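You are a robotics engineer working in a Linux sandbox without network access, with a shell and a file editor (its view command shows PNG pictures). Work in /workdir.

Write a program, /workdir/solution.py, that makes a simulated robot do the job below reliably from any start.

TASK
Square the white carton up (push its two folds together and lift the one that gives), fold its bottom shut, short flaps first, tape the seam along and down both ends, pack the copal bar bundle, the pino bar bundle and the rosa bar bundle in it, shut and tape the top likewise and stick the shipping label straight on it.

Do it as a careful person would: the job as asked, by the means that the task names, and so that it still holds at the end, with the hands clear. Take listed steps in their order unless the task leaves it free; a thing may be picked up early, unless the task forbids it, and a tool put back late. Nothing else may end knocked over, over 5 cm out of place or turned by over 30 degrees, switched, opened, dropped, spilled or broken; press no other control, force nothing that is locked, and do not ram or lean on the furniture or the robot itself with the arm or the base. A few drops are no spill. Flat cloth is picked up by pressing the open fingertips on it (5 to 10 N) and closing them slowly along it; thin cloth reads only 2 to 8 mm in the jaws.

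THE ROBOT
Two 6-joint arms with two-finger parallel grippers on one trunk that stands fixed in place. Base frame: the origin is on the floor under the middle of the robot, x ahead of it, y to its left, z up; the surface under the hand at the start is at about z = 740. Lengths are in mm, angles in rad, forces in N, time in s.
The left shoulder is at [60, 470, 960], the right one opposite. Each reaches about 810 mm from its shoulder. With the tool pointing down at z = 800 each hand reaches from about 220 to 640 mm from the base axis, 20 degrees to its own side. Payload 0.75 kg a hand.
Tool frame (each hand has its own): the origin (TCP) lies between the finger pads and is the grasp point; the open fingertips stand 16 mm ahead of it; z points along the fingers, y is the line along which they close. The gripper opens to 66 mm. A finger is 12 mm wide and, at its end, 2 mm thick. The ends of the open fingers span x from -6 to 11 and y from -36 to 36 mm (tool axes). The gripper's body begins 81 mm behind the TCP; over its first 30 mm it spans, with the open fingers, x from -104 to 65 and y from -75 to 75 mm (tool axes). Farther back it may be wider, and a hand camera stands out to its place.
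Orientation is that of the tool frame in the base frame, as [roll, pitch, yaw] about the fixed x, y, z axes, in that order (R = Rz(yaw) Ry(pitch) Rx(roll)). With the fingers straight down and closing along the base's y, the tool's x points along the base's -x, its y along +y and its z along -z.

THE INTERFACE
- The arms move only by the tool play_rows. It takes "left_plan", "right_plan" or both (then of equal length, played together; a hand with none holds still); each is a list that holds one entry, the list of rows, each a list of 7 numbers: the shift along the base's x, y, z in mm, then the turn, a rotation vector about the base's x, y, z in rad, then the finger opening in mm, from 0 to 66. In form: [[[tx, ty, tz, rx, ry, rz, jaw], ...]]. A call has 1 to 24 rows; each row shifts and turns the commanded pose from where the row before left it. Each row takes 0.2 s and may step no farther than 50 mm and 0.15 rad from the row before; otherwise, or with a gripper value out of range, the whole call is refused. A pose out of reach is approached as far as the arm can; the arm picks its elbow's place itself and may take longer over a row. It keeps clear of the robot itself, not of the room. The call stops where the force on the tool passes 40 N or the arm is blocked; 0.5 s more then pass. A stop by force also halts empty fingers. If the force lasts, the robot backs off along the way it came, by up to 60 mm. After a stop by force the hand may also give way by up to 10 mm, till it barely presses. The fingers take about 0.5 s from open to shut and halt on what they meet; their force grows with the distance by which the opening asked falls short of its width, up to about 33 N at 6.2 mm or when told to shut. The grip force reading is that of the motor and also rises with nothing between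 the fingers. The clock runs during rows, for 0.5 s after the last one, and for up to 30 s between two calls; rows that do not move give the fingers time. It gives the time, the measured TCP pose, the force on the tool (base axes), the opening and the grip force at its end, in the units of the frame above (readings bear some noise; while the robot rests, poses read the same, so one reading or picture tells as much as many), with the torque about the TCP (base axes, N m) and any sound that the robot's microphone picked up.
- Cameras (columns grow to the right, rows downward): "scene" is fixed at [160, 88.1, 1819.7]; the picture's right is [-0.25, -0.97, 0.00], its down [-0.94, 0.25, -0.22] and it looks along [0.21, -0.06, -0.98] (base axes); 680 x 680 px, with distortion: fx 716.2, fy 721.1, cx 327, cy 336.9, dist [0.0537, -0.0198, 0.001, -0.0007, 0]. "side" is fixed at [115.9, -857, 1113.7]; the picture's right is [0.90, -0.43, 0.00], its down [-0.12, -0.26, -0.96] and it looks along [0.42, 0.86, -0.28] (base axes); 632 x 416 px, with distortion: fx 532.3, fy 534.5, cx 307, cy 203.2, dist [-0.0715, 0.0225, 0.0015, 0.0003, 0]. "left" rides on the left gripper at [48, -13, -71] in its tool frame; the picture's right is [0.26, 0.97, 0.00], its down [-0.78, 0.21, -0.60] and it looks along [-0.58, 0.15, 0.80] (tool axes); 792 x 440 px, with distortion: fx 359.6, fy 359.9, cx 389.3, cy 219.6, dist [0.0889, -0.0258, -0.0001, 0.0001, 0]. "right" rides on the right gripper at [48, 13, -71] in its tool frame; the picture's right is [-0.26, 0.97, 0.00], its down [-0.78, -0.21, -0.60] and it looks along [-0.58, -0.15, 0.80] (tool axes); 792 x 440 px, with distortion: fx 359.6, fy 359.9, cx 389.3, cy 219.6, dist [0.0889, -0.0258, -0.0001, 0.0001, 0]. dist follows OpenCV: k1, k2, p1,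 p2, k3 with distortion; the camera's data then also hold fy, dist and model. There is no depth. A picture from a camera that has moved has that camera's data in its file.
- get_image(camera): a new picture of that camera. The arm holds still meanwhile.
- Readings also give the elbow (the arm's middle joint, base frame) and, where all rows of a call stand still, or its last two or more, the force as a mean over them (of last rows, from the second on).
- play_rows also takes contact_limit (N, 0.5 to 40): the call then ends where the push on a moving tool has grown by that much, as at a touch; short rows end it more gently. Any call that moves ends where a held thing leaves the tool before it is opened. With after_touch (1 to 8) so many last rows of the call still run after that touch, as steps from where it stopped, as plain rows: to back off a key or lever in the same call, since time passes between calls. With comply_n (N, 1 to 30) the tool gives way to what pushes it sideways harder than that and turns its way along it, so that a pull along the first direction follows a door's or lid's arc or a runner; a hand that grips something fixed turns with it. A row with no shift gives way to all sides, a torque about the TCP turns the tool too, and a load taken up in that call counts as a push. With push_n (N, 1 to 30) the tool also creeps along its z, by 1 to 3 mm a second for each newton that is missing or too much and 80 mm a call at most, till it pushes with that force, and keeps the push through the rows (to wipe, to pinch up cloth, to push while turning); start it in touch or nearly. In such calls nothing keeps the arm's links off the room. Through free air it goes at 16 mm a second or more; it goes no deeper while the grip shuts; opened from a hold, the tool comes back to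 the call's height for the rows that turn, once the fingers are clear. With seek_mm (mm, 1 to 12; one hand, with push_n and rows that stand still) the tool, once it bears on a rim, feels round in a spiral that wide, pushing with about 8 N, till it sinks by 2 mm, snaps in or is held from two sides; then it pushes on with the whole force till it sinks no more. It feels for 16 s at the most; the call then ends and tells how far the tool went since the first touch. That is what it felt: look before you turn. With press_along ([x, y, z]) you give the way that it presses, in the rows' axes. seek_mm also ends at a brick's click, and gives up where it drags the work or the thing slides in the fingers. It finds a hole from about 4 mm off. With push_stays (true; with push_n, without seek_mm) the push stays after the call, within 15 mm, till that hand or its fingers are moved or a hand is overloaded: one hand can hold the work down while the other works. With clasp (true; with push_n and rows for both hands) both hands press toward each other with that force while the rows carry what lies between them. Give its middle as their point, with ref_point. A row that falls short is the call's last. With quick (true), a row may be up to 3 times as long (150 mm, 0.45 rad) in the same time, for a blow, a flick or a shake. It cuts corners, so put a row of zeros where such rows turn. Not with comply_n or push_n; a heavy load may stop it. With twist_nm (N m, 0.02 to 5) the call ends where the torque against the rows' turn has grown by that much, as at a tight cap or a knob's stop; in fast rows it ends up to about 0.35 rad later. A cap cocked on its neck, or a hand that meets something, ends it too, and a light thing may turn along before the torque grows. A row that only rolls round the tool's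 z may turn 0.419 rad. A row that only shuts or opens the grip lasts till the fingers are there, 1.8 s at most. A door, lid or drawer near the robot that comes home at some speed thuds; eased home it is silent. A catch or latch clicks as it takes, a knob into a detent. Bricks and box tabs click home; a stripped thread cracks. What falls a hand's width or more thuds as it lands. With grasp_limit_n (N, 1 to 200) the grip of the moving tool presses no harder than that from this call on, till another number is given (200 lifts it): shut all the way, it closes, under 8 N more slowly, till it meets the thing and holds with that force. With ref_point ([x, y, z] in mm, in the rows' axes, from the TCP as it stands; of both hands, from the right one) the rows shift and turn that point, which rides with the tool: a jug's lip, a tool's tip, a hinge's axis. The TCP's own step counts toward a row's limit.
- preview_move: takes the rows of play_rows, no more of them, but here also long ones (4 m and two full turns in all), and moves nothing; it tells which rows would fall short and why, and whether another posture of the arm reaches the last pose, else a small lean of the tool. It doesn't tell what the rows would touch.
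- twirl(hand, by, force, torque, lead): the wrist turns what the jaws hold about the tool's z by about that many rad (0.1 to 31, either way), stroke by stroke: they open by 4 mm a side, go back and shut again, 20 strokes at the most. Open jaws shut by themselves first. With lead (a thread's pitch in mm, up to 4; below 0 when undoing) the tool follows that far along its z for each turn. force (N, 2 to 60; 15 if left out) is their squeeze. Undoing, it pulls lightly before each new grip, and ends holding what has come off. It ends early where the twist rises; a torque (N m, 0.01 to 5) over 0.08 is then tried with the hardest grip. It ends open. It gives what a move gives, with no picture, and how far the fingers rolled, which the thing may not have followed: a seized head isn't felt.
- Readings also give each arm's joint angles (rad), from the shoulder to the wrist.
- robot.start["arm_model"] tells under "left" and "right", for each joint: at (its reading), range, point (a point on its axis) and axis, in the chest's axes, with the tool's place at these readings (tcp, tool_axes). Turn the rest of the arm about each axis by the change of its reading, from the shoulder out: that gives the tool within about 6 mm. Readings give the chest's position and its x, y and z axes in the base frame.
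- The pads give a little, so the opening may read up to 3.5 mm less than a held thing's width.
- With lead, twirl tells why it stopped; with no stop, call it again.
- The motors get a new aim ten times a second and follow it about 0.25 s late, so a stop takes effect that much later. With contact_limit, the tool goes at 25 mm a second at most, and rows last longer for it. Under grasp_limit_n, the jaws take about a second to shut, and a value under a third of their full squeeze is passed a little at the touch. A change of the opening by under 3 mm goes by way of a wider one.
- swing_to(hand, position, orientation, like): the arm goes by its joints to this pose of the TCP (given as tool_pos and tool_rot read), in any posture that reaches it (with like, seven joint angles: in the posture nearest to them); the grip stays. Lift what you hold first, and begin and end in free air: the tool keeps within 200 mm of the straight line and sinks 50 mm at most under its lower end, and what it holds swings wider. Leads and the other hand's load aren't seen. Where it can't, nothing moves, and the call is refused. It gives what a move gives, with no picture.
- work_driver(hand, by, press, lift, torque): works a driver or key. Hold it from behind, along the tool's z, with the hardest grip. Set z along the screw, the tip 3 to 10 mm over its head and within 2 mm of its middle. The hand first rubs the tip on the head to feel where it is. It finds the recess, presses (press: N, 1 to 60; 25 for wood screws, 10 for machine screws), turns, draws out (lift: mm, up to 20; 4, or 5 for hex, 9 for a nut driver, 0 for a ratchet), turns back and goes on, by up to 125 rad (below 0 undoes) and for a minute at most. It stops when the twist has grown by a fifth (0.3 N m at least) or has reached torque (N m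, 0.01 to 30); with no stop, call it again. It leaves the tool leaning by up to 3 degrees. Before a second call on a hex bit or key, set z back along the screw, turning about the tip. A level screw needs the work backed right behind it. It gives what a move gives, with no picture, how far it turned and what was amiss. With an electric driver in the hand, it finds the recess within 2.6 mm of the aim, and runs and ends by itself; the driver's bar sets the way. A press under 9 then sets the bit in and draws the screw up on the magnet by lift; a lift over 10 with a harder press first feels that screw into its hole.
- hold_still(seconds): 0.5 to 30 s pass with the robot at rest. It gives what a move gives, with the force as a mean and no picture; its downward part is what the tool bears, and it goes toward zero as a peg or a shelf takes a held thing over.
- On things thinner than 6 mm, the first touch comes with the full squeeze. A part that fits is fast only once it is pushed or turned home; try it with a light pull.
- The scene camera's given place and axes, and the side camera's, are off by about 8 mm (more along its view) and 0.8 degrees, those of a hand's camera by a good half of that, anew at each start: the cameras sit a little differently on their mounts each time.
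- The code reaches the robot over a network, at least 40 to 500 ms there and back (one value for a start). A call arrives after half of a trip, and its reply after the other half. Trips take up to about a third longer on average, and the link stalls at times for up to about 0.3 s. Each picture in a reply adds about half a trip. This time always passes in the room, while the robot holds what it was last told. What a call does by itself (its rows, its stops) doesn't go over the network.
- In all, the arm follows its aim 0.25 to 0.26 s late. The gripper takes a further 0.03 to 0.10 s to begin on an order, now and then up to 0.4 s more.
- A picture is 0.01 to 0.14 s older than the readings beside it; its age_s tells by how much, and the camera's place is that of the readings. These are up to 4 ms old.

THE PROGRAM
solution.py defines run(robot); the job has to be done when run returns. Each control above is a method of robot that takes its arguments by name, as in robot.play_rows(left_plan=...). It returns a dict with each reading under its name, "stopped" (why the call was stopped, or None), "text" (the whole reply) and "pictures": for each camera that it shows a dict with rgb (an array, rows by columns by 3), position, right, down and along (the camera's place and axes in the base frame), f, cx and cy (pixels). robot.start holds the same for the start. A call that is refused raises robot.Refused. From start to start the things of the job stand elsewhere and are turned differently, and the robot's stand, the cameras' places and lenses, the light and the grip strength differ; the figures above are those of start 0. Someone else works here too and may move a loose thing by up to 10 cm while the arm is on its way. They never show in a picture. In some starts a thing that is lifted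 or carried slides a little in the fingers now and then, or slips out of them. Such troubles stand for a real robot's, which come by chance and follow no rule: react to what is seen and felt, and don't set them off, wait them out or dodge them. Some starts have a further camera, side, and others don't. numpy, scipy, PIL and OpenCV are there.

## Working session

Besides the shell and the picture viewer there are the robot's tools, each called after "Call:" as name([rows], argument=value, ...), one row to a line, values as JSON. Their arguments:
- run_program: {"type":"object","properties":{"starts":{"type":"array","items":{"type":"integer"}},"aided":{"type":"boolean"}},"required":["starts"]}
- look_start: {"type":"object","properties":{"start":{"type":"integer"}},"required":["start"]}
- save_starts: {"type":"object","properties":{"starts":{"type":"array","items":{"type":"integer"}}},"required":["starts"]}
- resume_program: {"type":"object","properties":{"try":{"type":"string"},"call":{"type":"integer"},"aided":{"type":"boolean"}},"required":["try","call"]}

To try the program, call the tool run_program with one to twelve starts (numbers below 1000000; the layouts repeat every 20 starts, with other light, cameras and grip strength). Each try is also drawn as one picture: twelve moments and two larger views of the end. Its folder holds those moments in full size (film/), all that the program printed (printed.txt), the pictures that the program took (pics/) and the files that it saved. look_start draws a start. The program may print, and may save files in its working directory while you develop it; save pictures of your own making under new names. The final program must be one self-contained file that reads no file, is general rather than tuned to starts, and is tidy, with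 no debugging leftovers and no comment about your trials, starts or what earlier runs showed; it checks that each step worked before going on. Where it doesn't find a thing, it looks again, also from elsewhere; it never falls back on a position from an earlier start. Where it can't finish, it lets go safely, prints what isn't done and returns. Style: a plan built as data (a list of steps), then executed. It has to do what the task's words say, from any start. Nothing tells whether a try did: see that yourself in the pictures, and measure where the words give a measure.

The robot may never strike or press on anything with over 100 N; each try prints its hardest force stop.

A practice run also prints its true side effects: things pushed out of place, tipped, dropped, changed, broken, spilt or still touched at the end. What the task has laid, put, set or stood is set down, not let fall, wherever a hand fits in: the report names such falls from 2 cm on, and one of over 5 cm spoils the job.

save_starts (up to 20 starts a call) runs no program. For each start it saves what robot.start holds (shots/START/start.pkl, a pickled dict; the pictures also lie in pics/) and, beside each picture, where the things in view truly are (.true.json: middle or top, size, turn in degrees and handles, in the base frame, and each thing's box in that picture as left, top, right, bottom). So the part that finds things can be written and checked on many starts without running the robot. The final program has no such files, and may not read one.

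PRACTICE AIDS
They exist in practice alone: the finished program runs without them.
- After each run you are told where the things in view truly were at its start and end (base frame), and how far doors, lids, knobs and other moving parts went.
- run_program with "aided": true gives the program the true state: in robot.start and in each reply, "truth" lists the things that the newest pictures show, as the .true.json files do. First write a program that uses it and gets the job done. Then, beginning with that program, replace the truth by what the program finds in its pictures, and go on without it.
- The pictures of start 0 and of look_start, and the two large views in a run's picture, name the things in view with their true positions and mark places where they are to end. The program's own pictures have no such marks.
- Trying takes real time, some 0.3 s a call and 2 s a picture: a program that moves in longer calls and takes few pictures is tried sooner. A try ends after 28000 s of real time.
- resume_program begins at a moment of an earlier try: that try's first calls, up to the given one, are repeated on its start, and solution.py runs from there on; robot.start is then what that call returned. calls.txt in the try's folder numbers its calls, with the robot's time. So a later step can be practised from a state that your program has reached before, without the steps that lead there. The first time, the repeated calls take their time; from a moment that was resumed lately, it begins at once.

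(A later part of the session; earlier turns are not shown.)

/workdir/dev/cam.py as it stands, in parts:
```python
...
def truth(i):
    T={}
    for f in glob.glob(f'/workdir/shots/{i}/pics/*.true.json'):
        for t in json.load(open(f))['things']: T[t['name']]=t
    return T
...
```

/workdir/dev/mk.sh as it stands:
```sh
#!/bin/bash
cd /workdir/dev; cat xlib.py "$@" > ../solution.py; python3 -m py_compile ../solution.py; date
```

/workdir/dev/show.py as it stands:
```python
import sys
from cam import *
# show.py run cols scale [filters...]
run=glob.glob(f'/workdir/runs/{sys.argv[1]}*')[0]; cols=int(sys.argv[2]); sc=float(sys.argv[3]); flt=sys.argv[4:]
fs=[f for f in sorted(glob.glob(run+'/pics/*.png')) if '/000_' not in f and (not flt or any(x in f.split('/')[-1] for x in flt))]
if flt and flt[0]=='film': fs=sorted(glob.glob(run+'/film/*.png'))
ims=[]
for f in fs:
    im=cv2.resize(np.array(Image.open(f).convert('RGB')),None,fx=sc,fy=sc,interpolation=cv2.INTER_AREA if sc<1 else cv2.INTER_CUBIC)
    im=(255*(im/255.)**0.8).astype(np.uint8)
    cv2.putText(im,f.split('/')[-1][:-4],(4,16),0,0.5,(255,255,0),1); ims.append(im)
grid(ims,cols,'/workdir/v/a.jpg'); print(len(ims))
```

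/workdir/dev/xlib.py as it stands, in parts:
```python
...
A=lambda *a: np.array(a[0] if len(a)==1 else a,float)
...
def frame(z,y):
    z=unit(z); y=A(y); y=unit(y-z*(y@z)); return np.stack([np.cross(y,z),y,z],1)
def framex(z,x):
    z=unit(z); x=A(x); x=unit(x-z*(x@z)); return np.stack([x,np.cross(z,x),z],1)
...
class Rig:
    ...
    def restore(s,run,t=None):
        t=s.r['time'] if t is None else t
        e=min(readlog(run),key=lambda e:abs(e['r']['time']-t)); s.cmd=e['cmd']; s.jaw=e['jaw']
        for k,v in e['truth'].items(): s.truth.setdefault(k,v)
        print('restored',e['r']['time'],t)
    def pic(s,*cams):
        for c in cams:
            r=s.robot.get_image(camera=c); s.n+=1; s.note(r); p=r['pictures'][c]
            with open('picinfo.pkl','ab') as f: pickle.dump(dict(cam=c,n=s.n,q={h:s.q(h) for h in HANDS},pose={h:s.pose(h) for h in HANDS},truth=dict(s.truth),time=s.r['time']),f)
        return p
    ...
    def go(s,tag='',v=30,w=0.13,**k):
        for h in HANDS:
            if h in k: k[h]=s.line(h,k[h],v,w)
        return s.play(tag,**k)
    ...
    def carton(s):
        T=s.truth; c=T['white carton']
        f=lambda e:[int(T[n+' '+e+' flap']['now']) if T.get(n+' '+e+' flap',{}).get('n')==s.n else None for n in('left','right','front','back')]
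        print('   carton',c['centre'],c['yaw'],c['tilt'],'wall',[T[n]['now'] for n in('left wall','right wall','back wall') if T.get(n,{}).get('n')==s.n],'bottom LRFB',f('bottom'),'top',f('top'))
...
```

Call:
run_program(starts=[2], aided=true)

```text
start 2: the program ran to its end; ended at 33 s after 18 calls; force stops 0; side effects: order carton left is still touched; picture: runs/013_start2/film.png
truly, at the start (base frame, mm): white carton middle [399.0, -104.0, 742.0], turned -87.0 degrees; copal bar bundle middle [290.0, 90.0, 753.0], turned -89.0 degrees; white carton inside top [357.0, -106.0, 808.0], turned -87.0 degrees; pino bar bundle middle [289.0, 142.0, 753.0], turned -90.0 degrees; rosa bar bundle middle [345.0, 267.0, 753.0], turned 101.0 degrees; shipping label middle [472.0, 112.0, 815.0], turned -87.0 degrees; white carton left bottom flap middle [319.0, -68.0, 748.0], turned to 0.0 degrees (shut 90.0, open 0.0); white carton front bottom flap middle [317.0, -108.0, 742.0], turned to 0.0 degrees (shut 90.0, open 0.0); white carton left wall middle [397.0, -64.0, 748.0], turned to 2.0 degrees (shut 90.0, open 0.0); white carton back bottom flap middle [323.0, -238.0, 750.0], turned to 0.0 degrees (shut 90.0, open 0.0); white carton left top flap middle [474.0, -61.0, 748.0], turned to 0.0 degrees (shut 90.0, open 0.0); white carton back wall middle [405.0, -234.0, 750.0], turned to 178.0 degrees (shut 90.0, open 0.0); white carton front top flap middle [480.0, -101.0, 742.0], turned to 0.0 degrees (shut 90.0, open 0.0); white carton right bottom flap middle [329.0, -278.0, 744.0], turned to -0.0 degrees (shut 90.0, open 0.0); white carton right wall middle [406.0, -274.0, 744.0], turned to 2.0 degrees (shut 90.0, open 0.0); white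 carton back top flap middle [486.0, -230.0, 750.0], turned to 0.0 degrees (shut 90.0, open 0.0)
truly, at the end (base frame, mm): copal bar bundle middle [290.0, 90.0, 753.0], turned -89.0 degrees; white carton inside top [362.0, -113.0, 808.0], turned -85.0 degrees; pino bar bundle middle [289.0, 142.0, 753.0], turned -90.0 degrees; rosa bar bundle middle [345.0, 267.0, 753.0], turned 101.0 degrees; shipping label middle [472.0, 112.0, 815.0], turned -87.0 degrees; white carton left wall middle [401.0, -70.0, 748.0], turned to 2.0 degrees (shut 90.0, open 0.0); white carton left bottom flap middle [324.0, -76.0, 748.0], turned to 0.0 degrees (shut 90.0, open 0.0); white carton left top flap middle [478.0, -63.0, 748.0], turned to 0.0 degrees (shut 90.0, open 0.0); white carton front bottom flap middle [323.0, -116.0, 742.0], turned to 0.2 degrees (shut 90.0, open 0.0); white carton front top flap middle [485.0, -103.0, 742.0], turned to 0.0 degrees (shut 90.0, open 0.0); red tape gun middle [469.0, -477.0, 769.0], turned -9.0 degrees; white carton right wall middle [418.0, -279.0, 744.0], turned to 2.0 degrees (shut 90.0, open 0.0); white carton right top flap middle [495.0, -273.0, 744.0], turned to -0.1 degrees (shut 90.0, open 0.0); white carton back wall middle [415.0, -239.0, 750.0], turned to 178.0 degrees (shut 90.0, open 0.0); white carton back top flap middle [496.0, -233.0, 751.0], turned to -1.2 degrees (shut 90.0, open 0.0); white carton right bottom flap middle [341.0, -285.0, 744.0], turned to 0.0 degrees (shut 90.0, open 0.0)
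truly, parts that move: white carton left bottom flap turns from 90 (shut) to 0 (open) degrees: 0 at the start, 0 to 0 on the way, 0 at the end; white carton front bottom flap turns from 90 (shut) to 0 (open) degrees: 0 at the start, 0 to 0.2 on the way, 0.2 at the end; white carton left wall turns from 90 (shut) to 0 (open) degrees: 2 at the start, 2 to 2 on the way, 2 at the end; white carton back bottom flap turns from 90 (shut) to 0 (open) degrees: 0 at the start, -1 to 0.5 on the way, -1 at the end; white carton left top flap turns from 90 (shut) to 0 (open) degrees: 0 at the start, 0 to 0 on the way, 0 at the end; white carton back wall turns from 90 (shut) to 0 (open) degrees: 178 at the start, 178 to 178 on the way, 178 at the end; white carton front top flap turns from 90 (shut) to 0 (open) degrees: 0 at the start, 0 to 0 on the way, 0 at the end; white carton right bottom flap turns from 90 (shut) to 0 (open) degrees: -0 at the start, -0 to -0 on the way, 0 at the end
```

```bash
cd /workdir; cat runs/013*/out.txt; cd dev; python3 show.py 013 2 0.8
```

```text
5.2/5 over | l [398 -81 767] e[ 0  1 18] r[-1  0  0] F[-4  8 15] w60.2 | r [ 313 -360  761] e[ 0 -1 10] r[1 1 0] F[0 0 2] w0.0 
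   carton [400.0, -109.0, 742.0] -87.0 0 wall [2.0, 2.0, 178.0] bottom LRFB [0, 0, 0, 0] top [0, None, 0, 0]
7.0/8 in | r [ 308 -345  758] e[-3 -9  8] r[0 2 0] F[ -4 -10   6] w0.0 
   carton [400.0, -109.0, 742.0] -87.0 0 wall [2.0, 2.0, 178.0] bottom LRFB [0, 0, 0, 0] top [0, None, 0, 0]
8.8/10 arc15 | r [ 309 -341  772] e[-8 -6 -1] r[0 3 0] F[-1  0 -2] w0.0 
   carton [400.0, -110.0, 742.0] -88.0 0 wall [2.0, 2.0, 178.0] bottom LRFB [0, 0, 0, -1] top [0, None, 0, 0]
10.3/12 arc30 | r [ 315 -339  786] e[-8 -4  0] r[0 3 0] F[ 0  0 -3] w0.0 
   carton [401.0, -111.0, 742.0] -88.0 0 wall [2.0, 2.0, 178.0] bottom LRFB [0, 0, 0, -1] top [0, None, 0, 0]
11.9/14 arc45 | r [ 322 -339  795] e[-9 -5 -1] r[0 3 0] F[ 0  0 -3] w0.0 
   carton [401.0, -111.0, 742.0] -88.0 0 wall [2.0, 2.0, 178.0] bottom LRFB [0, 0, 0, -1] top [0, None, 0, 0]
13.4/16 arc60 | r [ 336 -338  804] e[-6 -4 -1] r[0 3 0] F[-2  0 -2] w0.0 
   carton [401.0, -111.0, 742.0] -88.0 0 wall [2.0, 2.0, 178.0] bottom LRFB [0, 0, 0, -1] top [0, 0, 0, None]
15.9/20 off | r [ 340 -368  806] e[-4 -1  1] r[0 3 0] F[ 3  1 -1] w0.0 
   carton [401.0, -111.0, 742.0] -88.0 0 wall [2.0, 2.0, 178.0] bottom LRFB [0, 0, 0, -1] top [0, None, 0, 0]
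19.3/26 over | r [ 500 -365  757] e[-5  0 12] r[1 2 0] F[-6  0  9] w0.0 
   carton [401.0, -112.0, 742.0] -88.0 0 wall [2.0, 2.0, 178.0] bottom LRFB [0, None, 0, None] top [0, 0, 0, 0]
21.5/31 in | r [ 502 -348  754] e[ -2 -11   8] r[0 1 0] F[-2 -6  3] w0.0 
   carton [402.0, -111.0, 742.0] -87.0 0 wall [2.0, 2.0, 178.0] bottom LRFB [0, None, 0, None] top [0, 0, 0, 0]
23.9/39 arc15 | r [ 496 -345  757] e[ -8  -9 -15] r[0 3 0] F[ 4 -3 -5] w0.0 
   carton [404.0, -109.0, 742.0] -86.0 0 wall [2.0, 2.0, 178.0] bottom LRFB [0, None, 0, None] top [0, 0, 0, -1]
25.6/43 arc30 | r [ 492 -339  774] e[ -6  -2 -10] r[0 3 0] F[ 2  0 -2] w0.0 
   carton [404.0, -109.0, 742.0] -85.0 0 wall [2.0, 2.0, 178.0] bottom LRFB [0, None, 0, None] top [0, 0, 0, -1]
27.2/46 arc45 | r [ 485 -339  787] e[-5 -2 -8] r[0 3 0] F[ 4  0 -4] w0.0 
   carton [404.0, -109.0, 742.0] -85.0 0 wall [2.0, 2.0, 178.0] bottom LRFB [0, None, 0, None] top [0, 0, 0, -1]
28.8/49 arc60 | r [ 474 -339  795] e[-5 -2 -8] r[0 3 1] F[ 4  0 -2] w0.0 
   carton [404.0, -109.0, 742.0] -85.0 0 wall [2.0, 2.0, 178.0] bottom LRFB [0, None, 0, None] top [0, 0, 0, -1]
30.6/51 arc80 | r [ 455 -339  802] e[-7 -1 -7] r[0 3 0] F[ 5  1 -2] w0.0 
   carton [404.0, -110.0, 742.0] -85.0 0 wall [2.0, 2.0, 178.0] bottom LRFB [0, 0, 0, None] top [0, 0, 0, -1]
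33.0/56 off | r [ 457 -375  804] e[-6  1 -6] r[0 3 0] F[ 2  0 -2] w0.0 
   carton [404.0, -110.0, 742.0] -85.0 0 wall [2.0, 2.0, 178.0] bottom LRFB [0, None, 0, None] top [0, 0, 0, -1]
3
```

View /workdir/v/a.jpg

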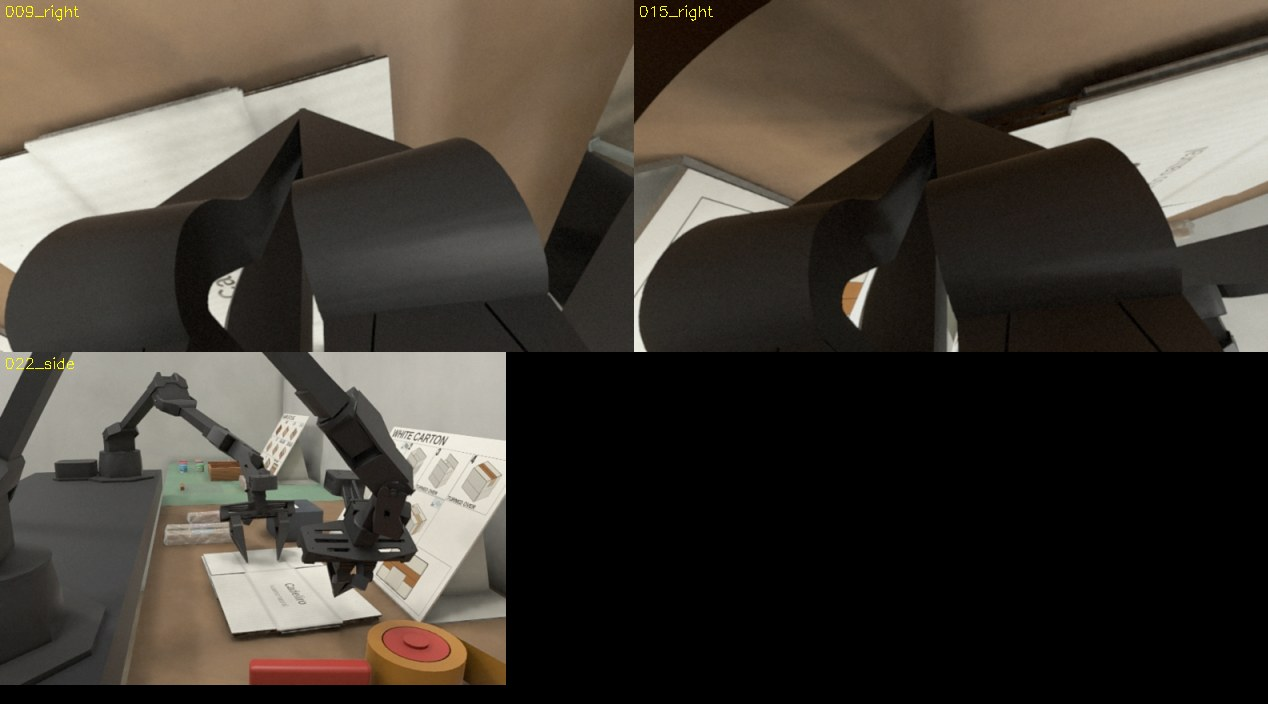

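```bash
cd /workdir/dev; cat > e10.py <<'E'
def run(robot):
    g=Rig(robot)
    def fr():
        c=g.truth['white carton']; a=np.radians(c['yaw']); u=A(np.cos(a),np.sin(a),0); v=np.cross(Z,u); o=A(c['centre']); o[2]=740; return o,u,v
    o,u,v=fr()
    t=np.radians(33); RL=frame(u*np.sin(t)-Z*np.cos(t),-u); t=np.radians(42); RR=frame(-u*np.sin(t)-Z*np.cos(t),-u)
    L=lambda x,z,y=-5,j=0:(o+u*x+v*y+Z*z-16*RL[:,2],RL,j)
    Rr=lambda x,z,y=-15:(o+u*x+v*y+Z*z-16*RR[:,2],RR,0)
    g.go('over',left=[L(-116,100),L(-116,20),L(-116,-6)+(4,),2],right=[Rr(250,100),Rr(250,20),Rr(250,-14)+(4,),2])
    g.go('touch',right=[Rr(250,-18),2])
    for zc in (-2,1,-5,4):
        g.go(f'set{zc}',right=[Rr(245,30),Rr(245,zc)+(4,),1],left=[L(-108,-5)],v=20)
        g.go('in',right=[Rr(225,zc),Rr(200,zc+3,-22),1],left=[L(-108,-5)+(3,),L(-88,-5,-12)],v=6); g.carton()
        g.pic('right')
        g.go('up',right=[Rr(198,zc+25,-22),2],v=6); g.carton()
        if g.truth['left wall']['now']>4: break
        g.go('out',right=[Rr(200,zc,-22),Rr(245,zc+5)],left=[3,L(-108,-5)],v=10)
    g.pic('left')
E
./mk.sh e10.py; python3 dry.py 2 | grep -E "REACH"
```

```text
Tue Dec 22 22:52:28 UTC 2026
```

Call:
run_program(starts=[2], aided=true)

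```text
start 2: the program ran to its end; ended at 46 s after 23 calls; force stops 0; side effects: none; picture: runs/014_start2/film.png
truly, at the start (base frame, mm): white carton middle [399.0, -104.0, 742.0], turned -87.0 degrees; copal bar bundle middle [290.0, 90.0, 753.0], turned -89.0 degrees; white carton inside top [357.0, -106.0, 808.0], turned -87.0 degrees; pino bar bundle middle [289.0, 142.0, 753.0], turned -90.0 degrees; rosa bar bundle middle [345.0, 267.0, 753.0], turned 101.0 degrees; shipping label middle [472.0, 112.0, 815.0], turned -87.0 degrees; white carton left bottom flap middle [319.0, -68.0, 748.0], turned to 0.0 degrees (shut 90.0, open 0.0); white carton front bottom flap middle [317.0, -108.0, 742.0], turned to 0.0 degrees (shut 90.0, open 0.0); white carton left wall middle [397.0, -64.0, 748.0], turned to 2.0 degrees (shut 90.0, open 0.0); white carton back bottom flap middle [323.0, -238.0, 750.0], turned to 0.0 degrees (shut 90.0, open 0.0); white carton left top flap middle [474.0, -61.0, 748.0], turned to 0.0 degrees (shut 90.0, open 0.0); white carton back wall middle [405.0, -234.0, 750.0], turned to 178.0 degrees (shut 90.0, open 0.0); white carton front top flap middle [480.0, -101.0, 742.0], turned to 0.0 degrees (shut 90.0, open 0.0); white carton right bottom flap middle [329.0, -278.0, 744.0], turned to -0.0 degrees (shut 90.0, open 0.0); white carton right wall middle [406.0, -274.0, 744.0], turned to 2.0 degrees (shut 90.0, open 0.0); white carton back top flap middle [486.0, -230.0, 750.0], turned to 0.0 degrees (shut 90.0, open 0.0)
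truly, at the end (base frame, mm): white carton middle [399.0, -118.0, 742.0], turned -88.0 degrees; copal bar bundle middle [290.0, 90.0, 753.0], turned -89.0 degrees; white carton inside top [357.0, -120.0, 808.0], turned -88.0 degrees; pino bar bundle middle [289.0, 142.0, 753.0], turned -90.0 degrees; rosa bar bundle middle [345.0, 267.0, 753.0], turned 101.0 degrees; shipping label middle [472.0, 112.0, 815.0], turned -87.0 degrees; white carton right wall middle [406.0, -288.0, 744.0], turned to 2.0 degrees (shut 90.0, open 0.0); white carton left wall middle [397.0, -78.0, 748.0], turned to 2.0 degrees (shut 90.0, open 0.0); white carton right bottom flap middle [328.0, -291.0, 744.0], turned to 0.1 degrees (shut 90.0, open 0.0); white carton left bottom flap middle [320.0, -81.0, 748.0], turned to 0.0 degrees (shut 90.0, open 0.0); white carton back wall middle [404.0, -248.0, 750.0], turned to 178.0 degrees (shut 90.0, open 0.0); white carton right top flap middle [483.0, -285.0, 744.0], turned to 0.0 degrees (shut 90.0, open 0.0); white carton left top flap middle [475.0, -75.0, 748.0], turned to 0.0 degrees (shut 90.0, open 0.0); white carton back bottom flap middle [323.0, -251.0, 750.0], turned to 0.0 degrees (shut 90.0, open 0.0); white carton front bottom flap middle [318.0, -121.0, 742.0], turned to 0.1 degrees (shut 90.0, open 0.0); white carton back top flap middle [485.0, -245.0, 750.0], turned to 0.0 degrees (shut 90.0, open 0.0)
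truly, parts that move: white carton left bottom flap turns from 90 (shut) to 0 (open) degrees: 0 at the start, 0 to 0 on the way, 0 at the end; white carton front bottom flap turns from 90 (shut) to 0 (open) degrees: 0 at the start, 0 to 0.1 on the way, 0.1 at the end; white carton left wall turns from 90 (shut) to 0 (open) degrees: 2 at the start, 2 to 2 on the way, 2 at the end; white carton back bottom flap turns from 90 (shut) to 0 (open) degrees: 0 at the start, 0 to 0 on the way, 0 at the end; white carton left top flap turns from 90 (shut) to 0 (open) degrees: 0 at the start, 0 to 0 on the way, 0 at the end; white carton back wall turns from 90 (shut) to 0 (open) degrees: 178 at the start, 178 to 178 on the way, 178 at the end; white carton front top flap turns from 90 (shut) to 0 (open) degrees: 0 at the start, 0 to 0 on the way, 0 at the end; white carton right bottom flap turns from 90 (shut) to 0 (open) degrees: -0 at the start, -0 to 0.1 on the way, 0.1 at the end
```

```bash
cd /workdir; cat runs/014*/out.txt; cd dev; python3 show.py 014 2 0.8
```

```text
4.8/5 over | l [384  24 754] e[-3  4  6] r[0 0 0] F[-6 10 13] w0.0 | r [ 393 -365  746] e[-5  0  8] r[ 1  0 -1] F[-2  0  3] w0.0 
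6.2/7 touch | r [ 393 -365  744] e[-4  0 11] r[ 1  0 -1] F[-8 -2 10] w0.0 
8.5/11 set-2 | l [388  17 754] e[0 5 5] r[0 0 1] F[-5 10 10] w0.0 | r [ 393 -360  758] e[-4  0  8] r[ 1  0 -1] F[-3  0  2] w0.0 
11.3/15 in | l [390   2 754] e[ 8 10  5] r[ 0 -1  1] F[-6 17 11] w0.0 | r [ 389 -318  755] e[ 1 -3  2] r[ 1  0 -1] F[ 3 -4  3] w0.0 
   carton [399.0, -114.0, 743.0] -87.0 1 wall [2.0, 2.0, 178.0] bottom LRFB [0, 0, 0, 0] top [0, 0, None, 0]
13.8/20 up | r [ 384 -314  771] e[-4  0 -4] r[ 1  1 -1] F[ 3  0 -3] w0.0 
   carton [399.0, -116.0, 743.0] -88.0 1 wall [2.0, 2.0, 178.0] bottom LRFB [0, 0, 0, 0] top [0, 0, None, 0]
16.2/22 out | l [386   6 754] e[-2 -6  5] r[-1  0  1] F[  5 -10   7] w0.0 | r [ 393 -358  761] e[-5  2  7] r[ 1  0 -1] F[-3  0  2] w0.0 
18.4/24 set1 | l [386   7 754] e[-2 -5  5] r[-1  0  1] F[ 5 -8  6] w0.0 | r [ 392 -359  762] e[-5  1  9] r[ 1  0 -1] F[-2  0  3] w0.0 
21.1/27 in | l [386   0 754] e[4 8 5] r[ 0 -1  1] F[-3 10  9] w0.0 | r [ 384 -316  758] e[-4 -1  2] r[1 1 0] F[ 2  1 -2] w0.0 
   carton [398.0, -117.0, 742.0] -87.0 0 wall [2.0, 2.0, 178.0] bottom LRFB [0, 0, 0, 0] top [0, 0, None, 0]
23.6/32 up | r [ 384 -314  775] e[-4 -1 -3] r[ 1  1 -1] F[ 2  1 -2] w0.0 
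   carton [398.0, -117.0, 742.0] -87.0 0 wall [2.0, 2.0, 178.0] bottom LRFB [0, 0, 0, 0] top [0, 0, None, 0]
26.0/35 out | l [384   5 754] e[-4 -7  5] r[-1  0  1] F[ 3 -9  6] w0.0 | r [ 393 -359  764] e[-4  1  6] r[ 1  0 -1] F[-3  0  1] w0.0 
28.2/36 set-5 | l [384   6 754] e[-4 -6  5] r[-1  0  1] F[ 3 -8  7] w0.0 | r [ 392 -360  755] e[-5  1  8] r[1 0 0] F[-2  0  2] w0.0 
31.0/40 in | l [388   2 754] e[ 6 10  5] r[0 0 1] F[-4 15 10] w0.0 | r [ 387 -319  754] e[-1 -3  5] r[ 1  0 -1] F[ 5 -4  3] w0.0 
   carton [400.0, -113.0, 744.0] -88.0 1 wall [2.0, 2.0, 178.0] bottom LRFB [0, 0, 0, 0] top [0, 0, None, 0]
33.4/45 up | r [ 382 -315  770] e[-5 -2 -2] r[ 1  1 -1] F[ 2  0 -3] w0.0 
   carton [399.0, -116.0, 744.0] -88.0 1 wall [2.0, 2.0, 178.0] bottom LRFB [0, 0, 0, 0] top [0, 0, None, 0]
35.8/47 out | l [385   4 754] e[-3 -8  5] r[-1  0  1] F[  4 -10   6] w0.0 | r [ 393 -360  759] e[-5  0  7] r[ 1  0 -1] F[-2  0  2] w0.0 
38.0/48 set4 | l [385   4 754] e[-3 -8  5] r[-1  0  1] F[  3 -10   7] w0.0 | r [ 393 -360  764] e[-5  0  8] r[ 1  0 -1] F[-2  0  1] w0.0 
40.7/51 in | l [386   0 754] e[4 8 5] r[ 0 -1  1] F[-2 10  8] w0.0 | r [ 383 -316  760] e[-5  0  1] r[1 1 0] F[ 2 -1 -3] w0.0 
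   carton [399.0, -117.0, 742.0] -88.0 0 wall [2.0, 2.0, 178.0] bottom LRFB [0, 0, 0, 0] top [0, 0, None, 0]
43.1/55 up | r [ 383 -315  778] e[-5 -2 -2] r[ 1  1 -1] F[ 4  0 -4] w0.0 
   carton [399.0, -118.0, 742.0] -88.0 0 wall [2.0, 2.0, 178.0] bottom LRFB [0, 0, 0, 0] top [0, 0, None, 0]
45.4/59 out | l [384   4 754] e[-4 -8  5] r[-1  0  1] F[  3 -10   7] w0.0 | r [ 392 -359  768] e[-5  1  7] r[ 1  0 -1] F[-3  0  1] w0.0 
5
```

View /workdir/v/a.jpg

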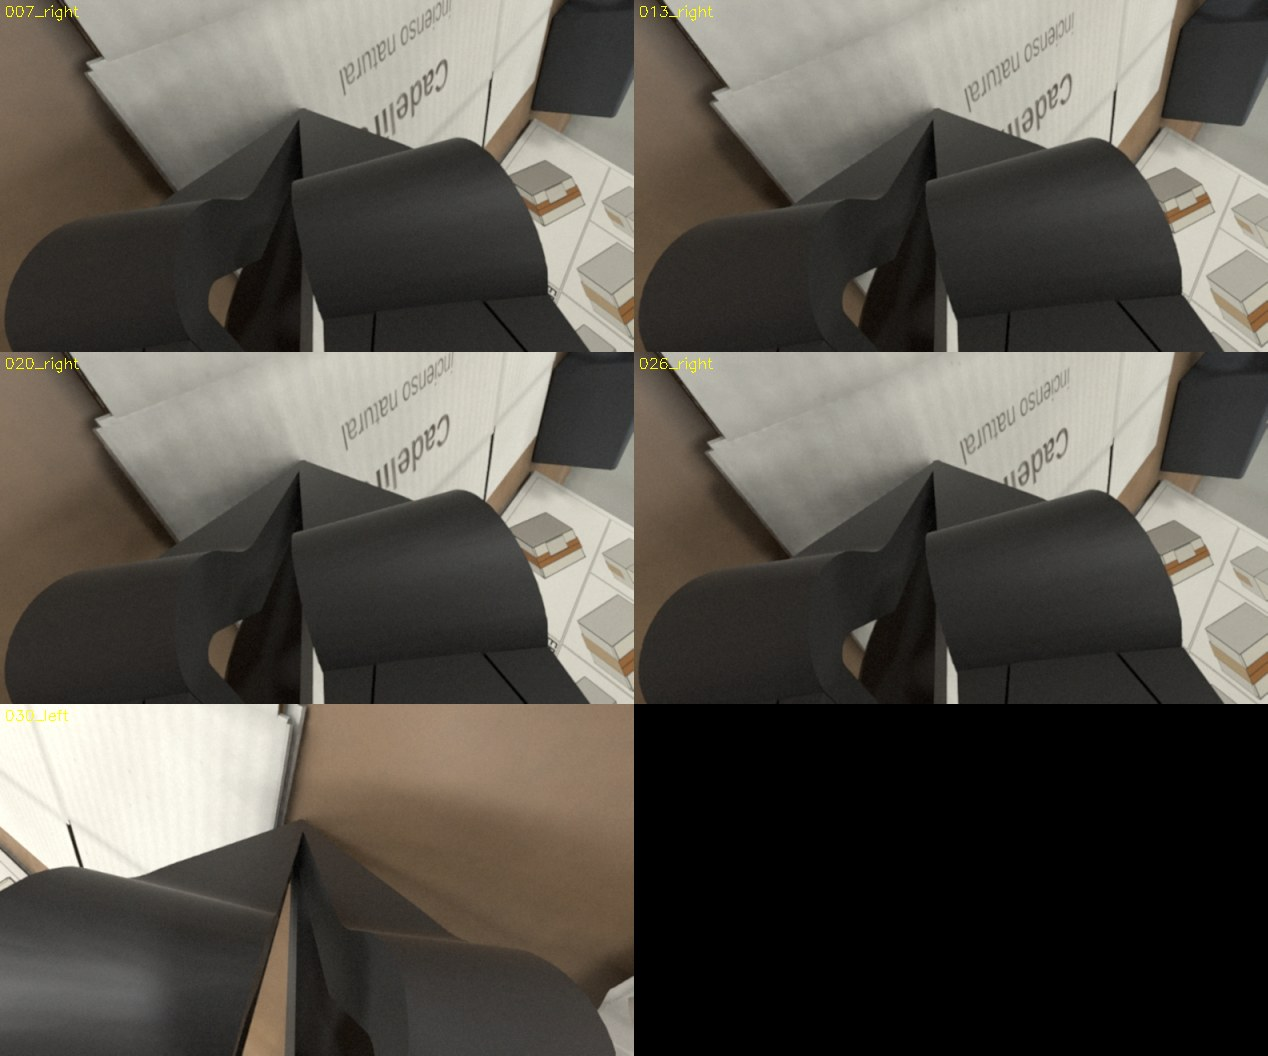

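```bash
cd /workdir/dev; head -c 1500 ../runs/014_start2/calls.txt; python3 - <<'E'
s=open('e10.py').read()
s=s.replace("(-2,1,-5,4)","(-8,-11)").replace("    g.go('touch',right=[Rr(250,-18),2])\n","")
s=s.replace("left=[L(-108,-5)+(3,),L(-88,-5,-12)]","left=[L(-108,-5)+(5,),L(-88,-5,-12)]")
open('e10.py','w').write(s)
E
./mk.sh e10.py
```

```text
1 4.8 s play_rows
2 6.2 s play_rows
3 8.5 s play_rows
4 11.3 s play_rows
5 11.6 s get_image
6 13.8 s play_rows
7 16.2 s play_rows
8 18.4 s play_rows
9 21.1 s play_rows
10 21.4 s get_image
11 23.6 s play_rows
12 26.0 s play_rows
13 28.2 s play_rows
14 31.0 s play_rows
15 31.3 s get_image
16 33.4 s play_rows
17 35.8 s play_rows
18 38.0 s play_rows
19 40.7 s play_rows
20 41.0 s get_image
21 43.1 s play_rows
22 45.4 s play_rows
23 45.8 s get_image
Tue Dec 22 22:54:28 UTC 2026
```

Call:
run_program(starts=[2], aided=true)

```text
start 2: the program ran to its end; ended at 13 s after 6 calls; force stops 1, the hardest at 51 N; side effects: order carton right is still touched; order carton back is still touched; order carton is still touched; picture: runs/015_start2/film.png
truly, at the start (base frame, mm): white carton middle [399.0, -104.0, 742.0], turned -87.0 degrees; copal bar bundle middle [290.0, 90.0, 753.0], turned -89.0 degrees; white carton inside top [357.0, -106.0, 808.0], turned -87.0 degrees; pino bar bundle middle [289.0, 142.0, 753.0], turned -90.0 degrees; rosa bar bundle middle [345.0, 267.0, 753.0], turned 101.0 degrees; shipping label middle [472.0, 112.0, 815.0], turned -87.0 degrees; white carton left bottom flap middle [319.0, -68.0, 748.0], turned to 0.0 degrees (shut 90.0, open 0.0); white carton front bottom flap middle [317.0, -108.0, 742.0], turned to 0.0 degrees (shut 90.0, open 0.0); white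 carton left wall middle [397.0, -64.0, 748.0], turned to 2.0 degrees (shut 90.0, open 0.0); white carton back bottom flap middle [323.0, -238.0, 750.0], turned to 0.0 degrees (shut 90.0, open 0.0); white carton left top flap middle [474.0, -61.0, 748.0], turned to 0.0 degrees (shut 90.0, open 0.0); white carton back wall middle [405.0, -234.0, 750.0], turned to 178.0 degrees (shut 90.0, open 0.0); white carton front top flap middle [480.0, -101.0, 742.0], turned to 0.0 degrees (shut 90.0, open 0.0); white carton right bottom flap middle [329.0, -278.0, 744.0], turned to -0.0 degrees (shut 90.0, open 0.0); white carton right wall middle [406.0, -274.0, 744.0], turned to 2.0 degrees (shut 90.0, open 0.0); white carton back top flap middle [486.0, -230.0, 750.0], turned to 0.0 degrees (shut 90.0, open 0.0)
truly, at the end (base frame, mm): white carton middle [401.0, -96.0, 744.0], turned -87.0 degrees; copal bar bundle middle [290.0, 90.0, 753.0], turned -89.0 degrees; white carton inside top [359.0, -100.0, 811.0], turned -87.0 degrees; pino bar bundle middle [289.0, 142.0, 753.0], turned -90.0 degrees; rosa bar bundle middle [345.0, 267.0, 753.0], turned 101.0 degrees; shipping label middle [472.0, 112.0, 815.0], turned -87.0 degrees; white carton left wall middle [399.0, -56.0, 755.0], turned to 5.6 degrees (shut 90.0, open 0.0); white carton right wall middle [409.0, -266.0, 747.0], turned to 5.6 degrees (shut 90.0, open 0.0); white carton left bottom flap middle [322.0, -60.0, 755.0], turned to 0.0 degrees (shut 90.0, open 0.0); white carton right bottom flap middle [332.0, -270.0, 747.0], turned to 0.0 degrees (shut 90.0, open 0.0); white carton left top flap middle [476.0, -52.0, 755.0], turned to 0.0 degrees (shut 90.0, open 0.0); white carton right top flap middle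 [486.0, -262.0, 747.0], turned to 0.0 degrees (shut 90.0, open 0.0); white carton back wall middle [407.0, -226.0, 758.0], turned to 174.4 degrees (shut 90.0, open 0.0); white carton front bottom flap middle [320.0, -100.0, 744.0], turned to 0.1 degrees (shut 90.0, open 0.0); white carton back bottom flap middle [326.0, -230.0, 758.0], turned to 0.0 degrees (shut 90.0, open 0.0); white carton front top flap middle [482.0, -92.0, 744.0], turned to 0.0 degrees (shut 90.0, open 0.0)
truly, parts that move: white carton left bottom flap turns from 90 (shut) to 0 (open) degrees: 0 at the start, 0 to 0 on the way, 0 at the end; white carton front bottom flap turns from 90 (shut) to 0 (open) degrees: 0 at the start, 0 to 0.1 on the way, 0.1 at the end; white carton left wall turns from 90 (shut) to 0 (open) degrees: 2 at the start, 2 to 5.6 on the way, 5.6 at the end; white carton back bottom flap turns from 90 (shut) to 0 (open) degrees: 0 at the start, 0 to 0 on the way, 0 at the end; white carton left top flap turns from 90 (shut) to 0 (open) degrees: 0 at the start, 0 to 0 on the way, 0 at the end; white carton back wall turns from 90 (shut) to 0 (open) degrees: 178 at the start, 174.4 to 178 on the way, 174.4 at the end; white carton front top flap turns from 90 (shut) to 0 (open) degrees: 0 at the start, 0 to 0 on the way, 0 at the end; white carton right bottom flap turns from 90 (shut) to 0 (open) degrees: -0 at the start, -0 to -0 on the way, 0 at the end
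```

```bash
cd /workdir; cat runs/015*/out.txt; cd dev; python3 show.py 015 2 0.8
```

```text
4.8/6 over | l [384  24 754] e[-3  4  6] r[0 0 0] F[-6 10 13] w0.0 | r [ 393 -365  746] e[-5  0  8] r[ 1  0 -1] F[-2  0  3] w0.0 
7.2/9 set-8 | l [388  18 754] e[0 6 6] r[0 0 1] F[-4  9  8] w0.0 | r [ 392 -359  752] e[-5  1  8] r[ 1  0 -1] F[-1  0  2] w0.0 
9.7/17 in | l [390  17 754] e[ 8 25  5] r[1 0 1] F[-4  9 12] w0.0 | r [ 396 -346  749] e[  8 -31   2] r[ 0 -1 -3] F[-1 -2  3] w0.0 {'stopped': 'stopped in row 9 (left hand): the force on the tool passed its limit at 51 N (the readings are from after the stop); the commanded pose is now the measured one'}
   carton [400.0, -98.0, 744.0] -87.0 1 wall [2.0, 2.0, 178.0] bottom LRFB [0, 0, 0, 0] top [0, 0, 0, None]
12.8/23 up | r [ 397 -343  758] e[  9 -29 -11] r[-1  0 -3] F[  2 -29  -1] w0.0 
   carton [401.0, -97.0, 744.0] -87.0 1 wall [5.6, 5.6, 174.4] bottom LRFB [0, 0, 0, 0] top [0, 0, 0, None]
2
```

View /workdir/v/a.jpg

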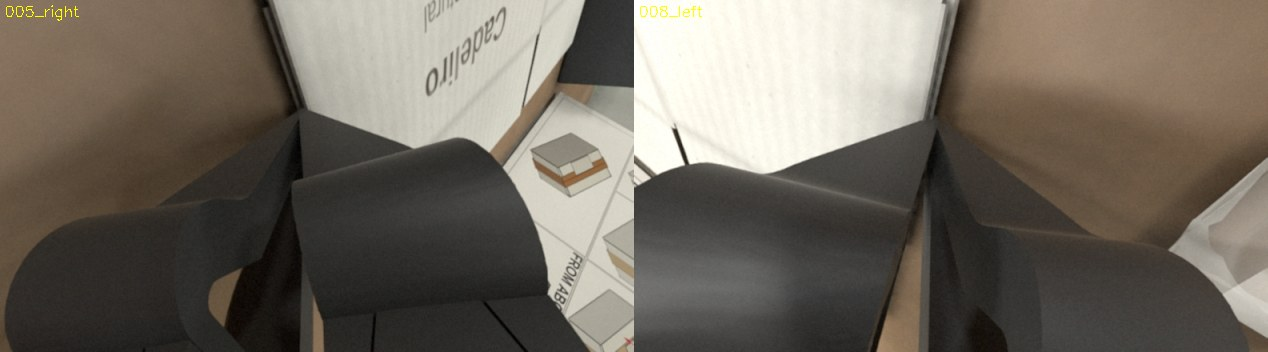

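```bash
cd /workdir/dev; cat > e11.py <<'E'
def run(robot):
    g=Rig(robot); g.restore('015')
    def fr():
        c=g.truth['white carton']; a=np.radians(c['yaw']); u=A(np.cos(a),np.sin(a),0); v=np.cross(Z,u); o=A(c['centre']); o[2]=740; return o,u,v
    o,u,v=fr(); RL=g.cmd['left'][1]; RR=g.cmd['right'][1]
    Rr=lambda x,z,y=-15:(o+u*x+v*y+Z*z-16*RR[:,2],RR,0)
    arc=lambda a,d:Rr(105+130*np.cos(np.radians(a))-d,4+130*np.sin(np.radians(a)))
    for a,d in ((15,18),(30,10),(50,6),(72,6)):
        g.go(f'arc{a}',right=[arc(a,d)],v=7); g.carton()
    g.go('off',right=[arc(72,-40),2],v=7); g.carton(); g.pic('side')
    g.go('off',left=[(g.cmd['left'][0]+Z*120-u*100,)]); g.carton()
    a=g.truth['left wall']['now']
    if a<50: return
    o,u,v=fr()
    for b in (a,90,105):
        g.go(f'arc{b}',right=[(arc(b,0)[0]-Z*20,)],v=7); g.carton()
    g.go('off',right=[arc(90,-50),2],v=7); g.carton()
    o,u,v=fr(); a=g.truth['left wall']['now']
    xr=105+65*np.cos(np.radians(a))
    g.go('flap',right=[Rr(xr+40,55,-100),Rr(xr-25,55,-95)],v=9); g.carton()
    g.go('off',right=[Rr(xr+50,55,-100),Rr(xr+50,170,-100)]); g.carton()
    o,u,v=fr(); a=g.truth['left wall']['now']; H=4+130*np.sin(np.radians(a)); xr=130*np.cos(np.radians(a)); RR=framex(-Z,-v)
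    g.go('top',right=[Rr(xr,170,-100),Rr(xr,H+10,-100)])
    for b in (20,45,70):
        g.go(f'top{b}',right=[Rr(xr,H-8-52*np.sin(np.radians(b)),-48-52*np.cos(np.radians(b)))],v=7); g.carton()
    g.go('off',right=[Rr(xr,170,-100),2]); g.pic('side','right'); g.carton()
E
./mk.sh e11.py; python3 dry.py 015 | grep -E "REACH"; cat ../runs/015*/calls.txt
```

```text
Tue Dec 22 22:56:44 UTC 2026
1 4.8 s play_rows
2 7.2 s play_rows
3 9.7 s play_rows
4 10.0 s get_image
5 12.8 s play_rows
6 13.1 s get_image
```

Call:
resume_program(try="015_start2", call=5, aided=true)

```text
start 2: the program ran to its end; ended at 26 s after 7 calls; force stops 1, the hardest at 51 N; side effects: none; picture: runs/016_start2/film.png
truly, at the start (base frame, mm): white carton middle [399.0, -104.0, 742.0], turned -87.0 degrees; copal bar bundle middle [290.0, 90.0, 753.0], turned -89.0 degrees; white carton inside top [357.0, -106.0, 808.0], turned -87.0 degrees; pino bar bundle middle [289.0, 142.0, 753.0], turned -90.0 degrees; rosa bar bundle middle [345.0, 267.0, 753.0], turned 101.0 degrees; shipping label middle [472.0, 112.0, 815.0], turned -87.0 degrees; white carton left bottom flap middle [319.0, -68.0, 748.0], turned to 0.0 degrees (shut 90.0, open 0.0); white carton front bottom flap middle [317.0, -108.0, 742.0], turned to 0.0 degrees (shut 90.0, open 0.0); white carton left wall middle [397.0, -64.0, 748.0], turned to 2.0 degrees (shut 90.0, open 0.0); white carton back bottom flap middle [323.0, -238.0, 750.0], turned to 0.0 degrees (shut 90.0, open 0.0); white carton left top flap middle [474.0, -61.0, 748.0], turned to 0.0 degrees (shut 90.0, open 0.0); white carton back wall middle [405.0, -234.0, 750.0], turned to 178.0 degrees (shut 90.0, open 0.0);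 white carton front top flap middle [480.0, -101.0, 742.0], turned to 0.0 degrees (shut 90.0, open 0.0); white carton right bottom flap middle [329.0, -278.0, 744.0], turned to -0.0 degrees (shut 90.0, open 0.0); white carton right wall middle [406.0, -274.0, 744.0], turned to 2.0 degrees (shut 90.0, open 0.0); white carton back top flap middle [486.0, -230.0, 750.0], turned to 0.0 degrees (shut 90.0, open 0.0)
truly, at the end (base frame, mm): white carton middle [400.0, -91.0, 742.0], turned -87.0 degrees; copal bar bundle middle [290.0, 90.0, 753.0], turned -89.0 degrees; white carton inside top [358.0, -93.0, 808.0], turned -87.0 degrees; pino bar bundle middle [289.0, 142.0, 753.0], turned -90.0 degrees; rosa bar bundle middle [345.0, 267.0, 753.0], turned 101.0 degrees; shipping label middle [472.0, 112.0, 815.0], turned -87.0 degrees; white carton back wall middle [407.0, -205.0, 807.0], turned to 151.6 degrees (shut 90.0, open 0.0); white carton right wall middle [410.0, -254.0, 773.0], turned to 28.4 degrees (shut 90.0, open 0.0); white carton right bottom flap middle [333.0, -258.0, 773.0], turned to 0.0 degrees (shut 90.0, open 0.0); white carton back bottom flap middle [326.0, -210.0, 807.0], turned to 0.0 degrees (shut 90.0, open 0.0); white carton right top flap middle [487.0, -249.0, 773.0], turned to 0.0 degrees (shut 90.0, open 0.0); white carton back top flap middle [488.0, -200.0, 807.0], turned to 0.0 degrees (shut 90.0, open 0.0); label feeder middle [510.0, 113.0, 777.0], turned -87.0 degrees; white carton left wall middle [397.0, -42.0, 776.0], turned to 28.4 degrees (shut 90.0, open 0.0); white carton left bottom flap middle [320.0, -47.0, 776.0], turned to 0.0 degrees (shut 90.0, open 0.0); white carton left top flap middle [475.0, -37.0, 776.0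], turned to 0.0 degrees (shut 90.0, open 0.0)
truly, parts that move: white carton left bottom flap turns from 90 (shut) to 0 (open) degrees: 0 at the start, 0 to 0 on the way, 0 at the end; white carton front bottom flap turns from 90 (shut) to 0 (open) degrees: 0 at the start, 0 to 0.1 on the way, 0.1 at the end; white carton left wall turns from 90 (shut) to 0 (open) degrees: 2 at the start, 2 to 75.8 on the way, 28.4 at the end; white carton back bottom flap turns from 90 (shut) to 0 (open) degrees: 0 at the start, 0 to 0 on the way, 0 at the end; white carton left top flap turns from 90 (shut) to 0 (open) degrees: 0 at the start, 0 to 0 on the way, 0 at the end; white carton back wall turns from 90 (shut) to 0 (open) degrees: 178 at the start, 104.2 to 178 on the way, 151.6 at the end; white carton front top flap turns from 90 (shut) to 0 (open) degrees: 0 at the start, 0 to 0 on the way, 0 at the end; white carton right bottom flap turns from 90 (shut) to 0 (open) degrees: -0 at the start, -0 to -0 on the way, 0 at the end
```

```bash
cd /workdir; cat runs/016*/out.txt; cd dev; python3 show.py 016 2 0.9
```

```text
restored 12.8 12.8
14.4/16 arc15 | r [ 400 -339  778] e[  3 -19 -11] r[-1  0 -1] F[  0 -21   1] w0.0 
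   carton [402.0, -96.0, 744.0] -87.0 1 wall [14.9, 14.9, 165.1] bottom LRFB [0, 0, 0, 0] top [0, 0, 0, None]
16.2/18 arc30 | r [ 401 -326  812] e[  3 -10  -9] r[ 0  0 -1] F[  1 -12   2] w0.0 
   carton [402.0, -96.0, 744.0] -87.0 1 wall [31.3, 31.3, 148.7] bottom LRFB [0, 0, 0, 0] top [0, 0, 0, None]
18.4/21 arc50 | r [ 398 -297  848] e[ 2 -6 -7] r[0 1 0] F[ 1 -6  2] w0.0 
   carton [401.0, -97.0, 744.0] -87.0 1 wall [52.3, 52.3, 127.7] bottom LRFB [0, 0, 0, 0] top [0, 0, 0, None]
20.7/25 arc72 | r [ 395 -251  874] e[ 1 -3 -6] r[0 1 0] F[ 2 -4  3] w0.0 
   carton [401.0, -98.0, 745.0] -88.0 2 wall [75.8, 75.8, 104.2] bottom LRFB [0, 0, 0, 0] top [0, 0, 0, None]
23.4/27 off | r [ 398 -292  872] e[ 2  2 -7] r[0 1 1] F[ 4  0 -2] w0.0 
   carton [399.0, -98.0, 753.0] -88.0 4 wall [50.1, 50.1, 129.9] bottom LRFB [0, 0, 0, 0] top [0, 0, 0, None]
25.9/31 off | l [387 113 866] e[ 3 -4 -7] r[0 0 0] F[ 3 -2 -2] w0.0 
   carton [400.0, -91.0, 742.0] -87.0 0 wall [28.4, 28.4, 151.6] bottom LRFB [0, 0, None, 0] top [0, 0, None, 0]
1
```

View /workdir/v/a.jpg

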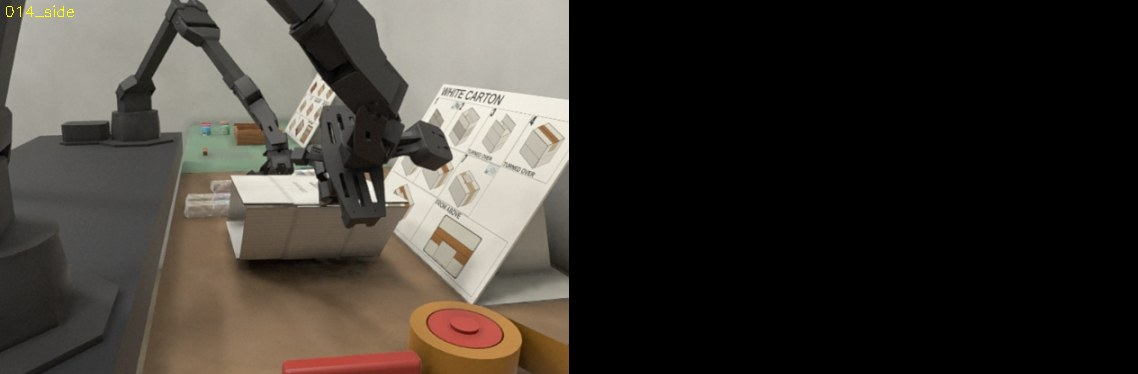

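```bash
cd /workdir/dev; cat ../runs/016*/calls.txt; cat > e12.py <<'E'
def run(robot):
    g=Rig(robot); g.restore('016')
    def fr():
        c=g.truth['white carton']; a=np.radians(c['yaw']); u=A(np.cos(a),np.sin(a),0); v=np.cross(Z,u); o=A(c['centre']); o[2]=740; return o,u,v
    o,u,v=fr(); RL=g.cmd['left'][1]; RR=g.cmd['right'][1]
    Rr=lambda x,z,y=-15:(o+u*x+v*y+Z*z-16*RR[:,2],RR,0)
    arc=lambda a,d,e=0:Rr(105+130*np.cos(np.radians(a))-d,4+130*np.sin(np.radians(a))-e)
    g.go('a85',right=[arc(85,4,18)],v=7); g.carton()
    g.go('off',left=[(g.cmd['left'][0]+Z*30-u*30,),(g.cmd['left'][0]+Z*160-u*130,)]); g.carton()
    o,u,v=fr()
    for a in (100,115,130,145):
        g.go(f'arc{a}',right=[arc(a,0,20)],v=8); g.carton()
    g.pic('side')
    for a in (130,115,100,85,70):
        g.go(f'arc{a}',right=[arc(a,0,-2),1],v=8); g.carton()
    g.go('off',right=[arc(60,-40),2],v=7); g.carton(); g.pic('side','scene')
E
./mk.sh e12.py; python3 dry.py 016 20.7| grep -E "REACH"
```

```text
1 4.8 s play_rows
2 7.2 s play_rows
3 9.7 s play_rows
4 10.0 s get_image
5 12.8 s play_rows
6 14.4 s play_rows
7 16.2 s play_rows
8 18.4 s play_rows
9 20.7 s play_rows
10 23.4 s play_rows
11 23.7 s get_image
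12 25.9 s play_rows
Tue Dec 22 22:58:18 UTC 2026
```

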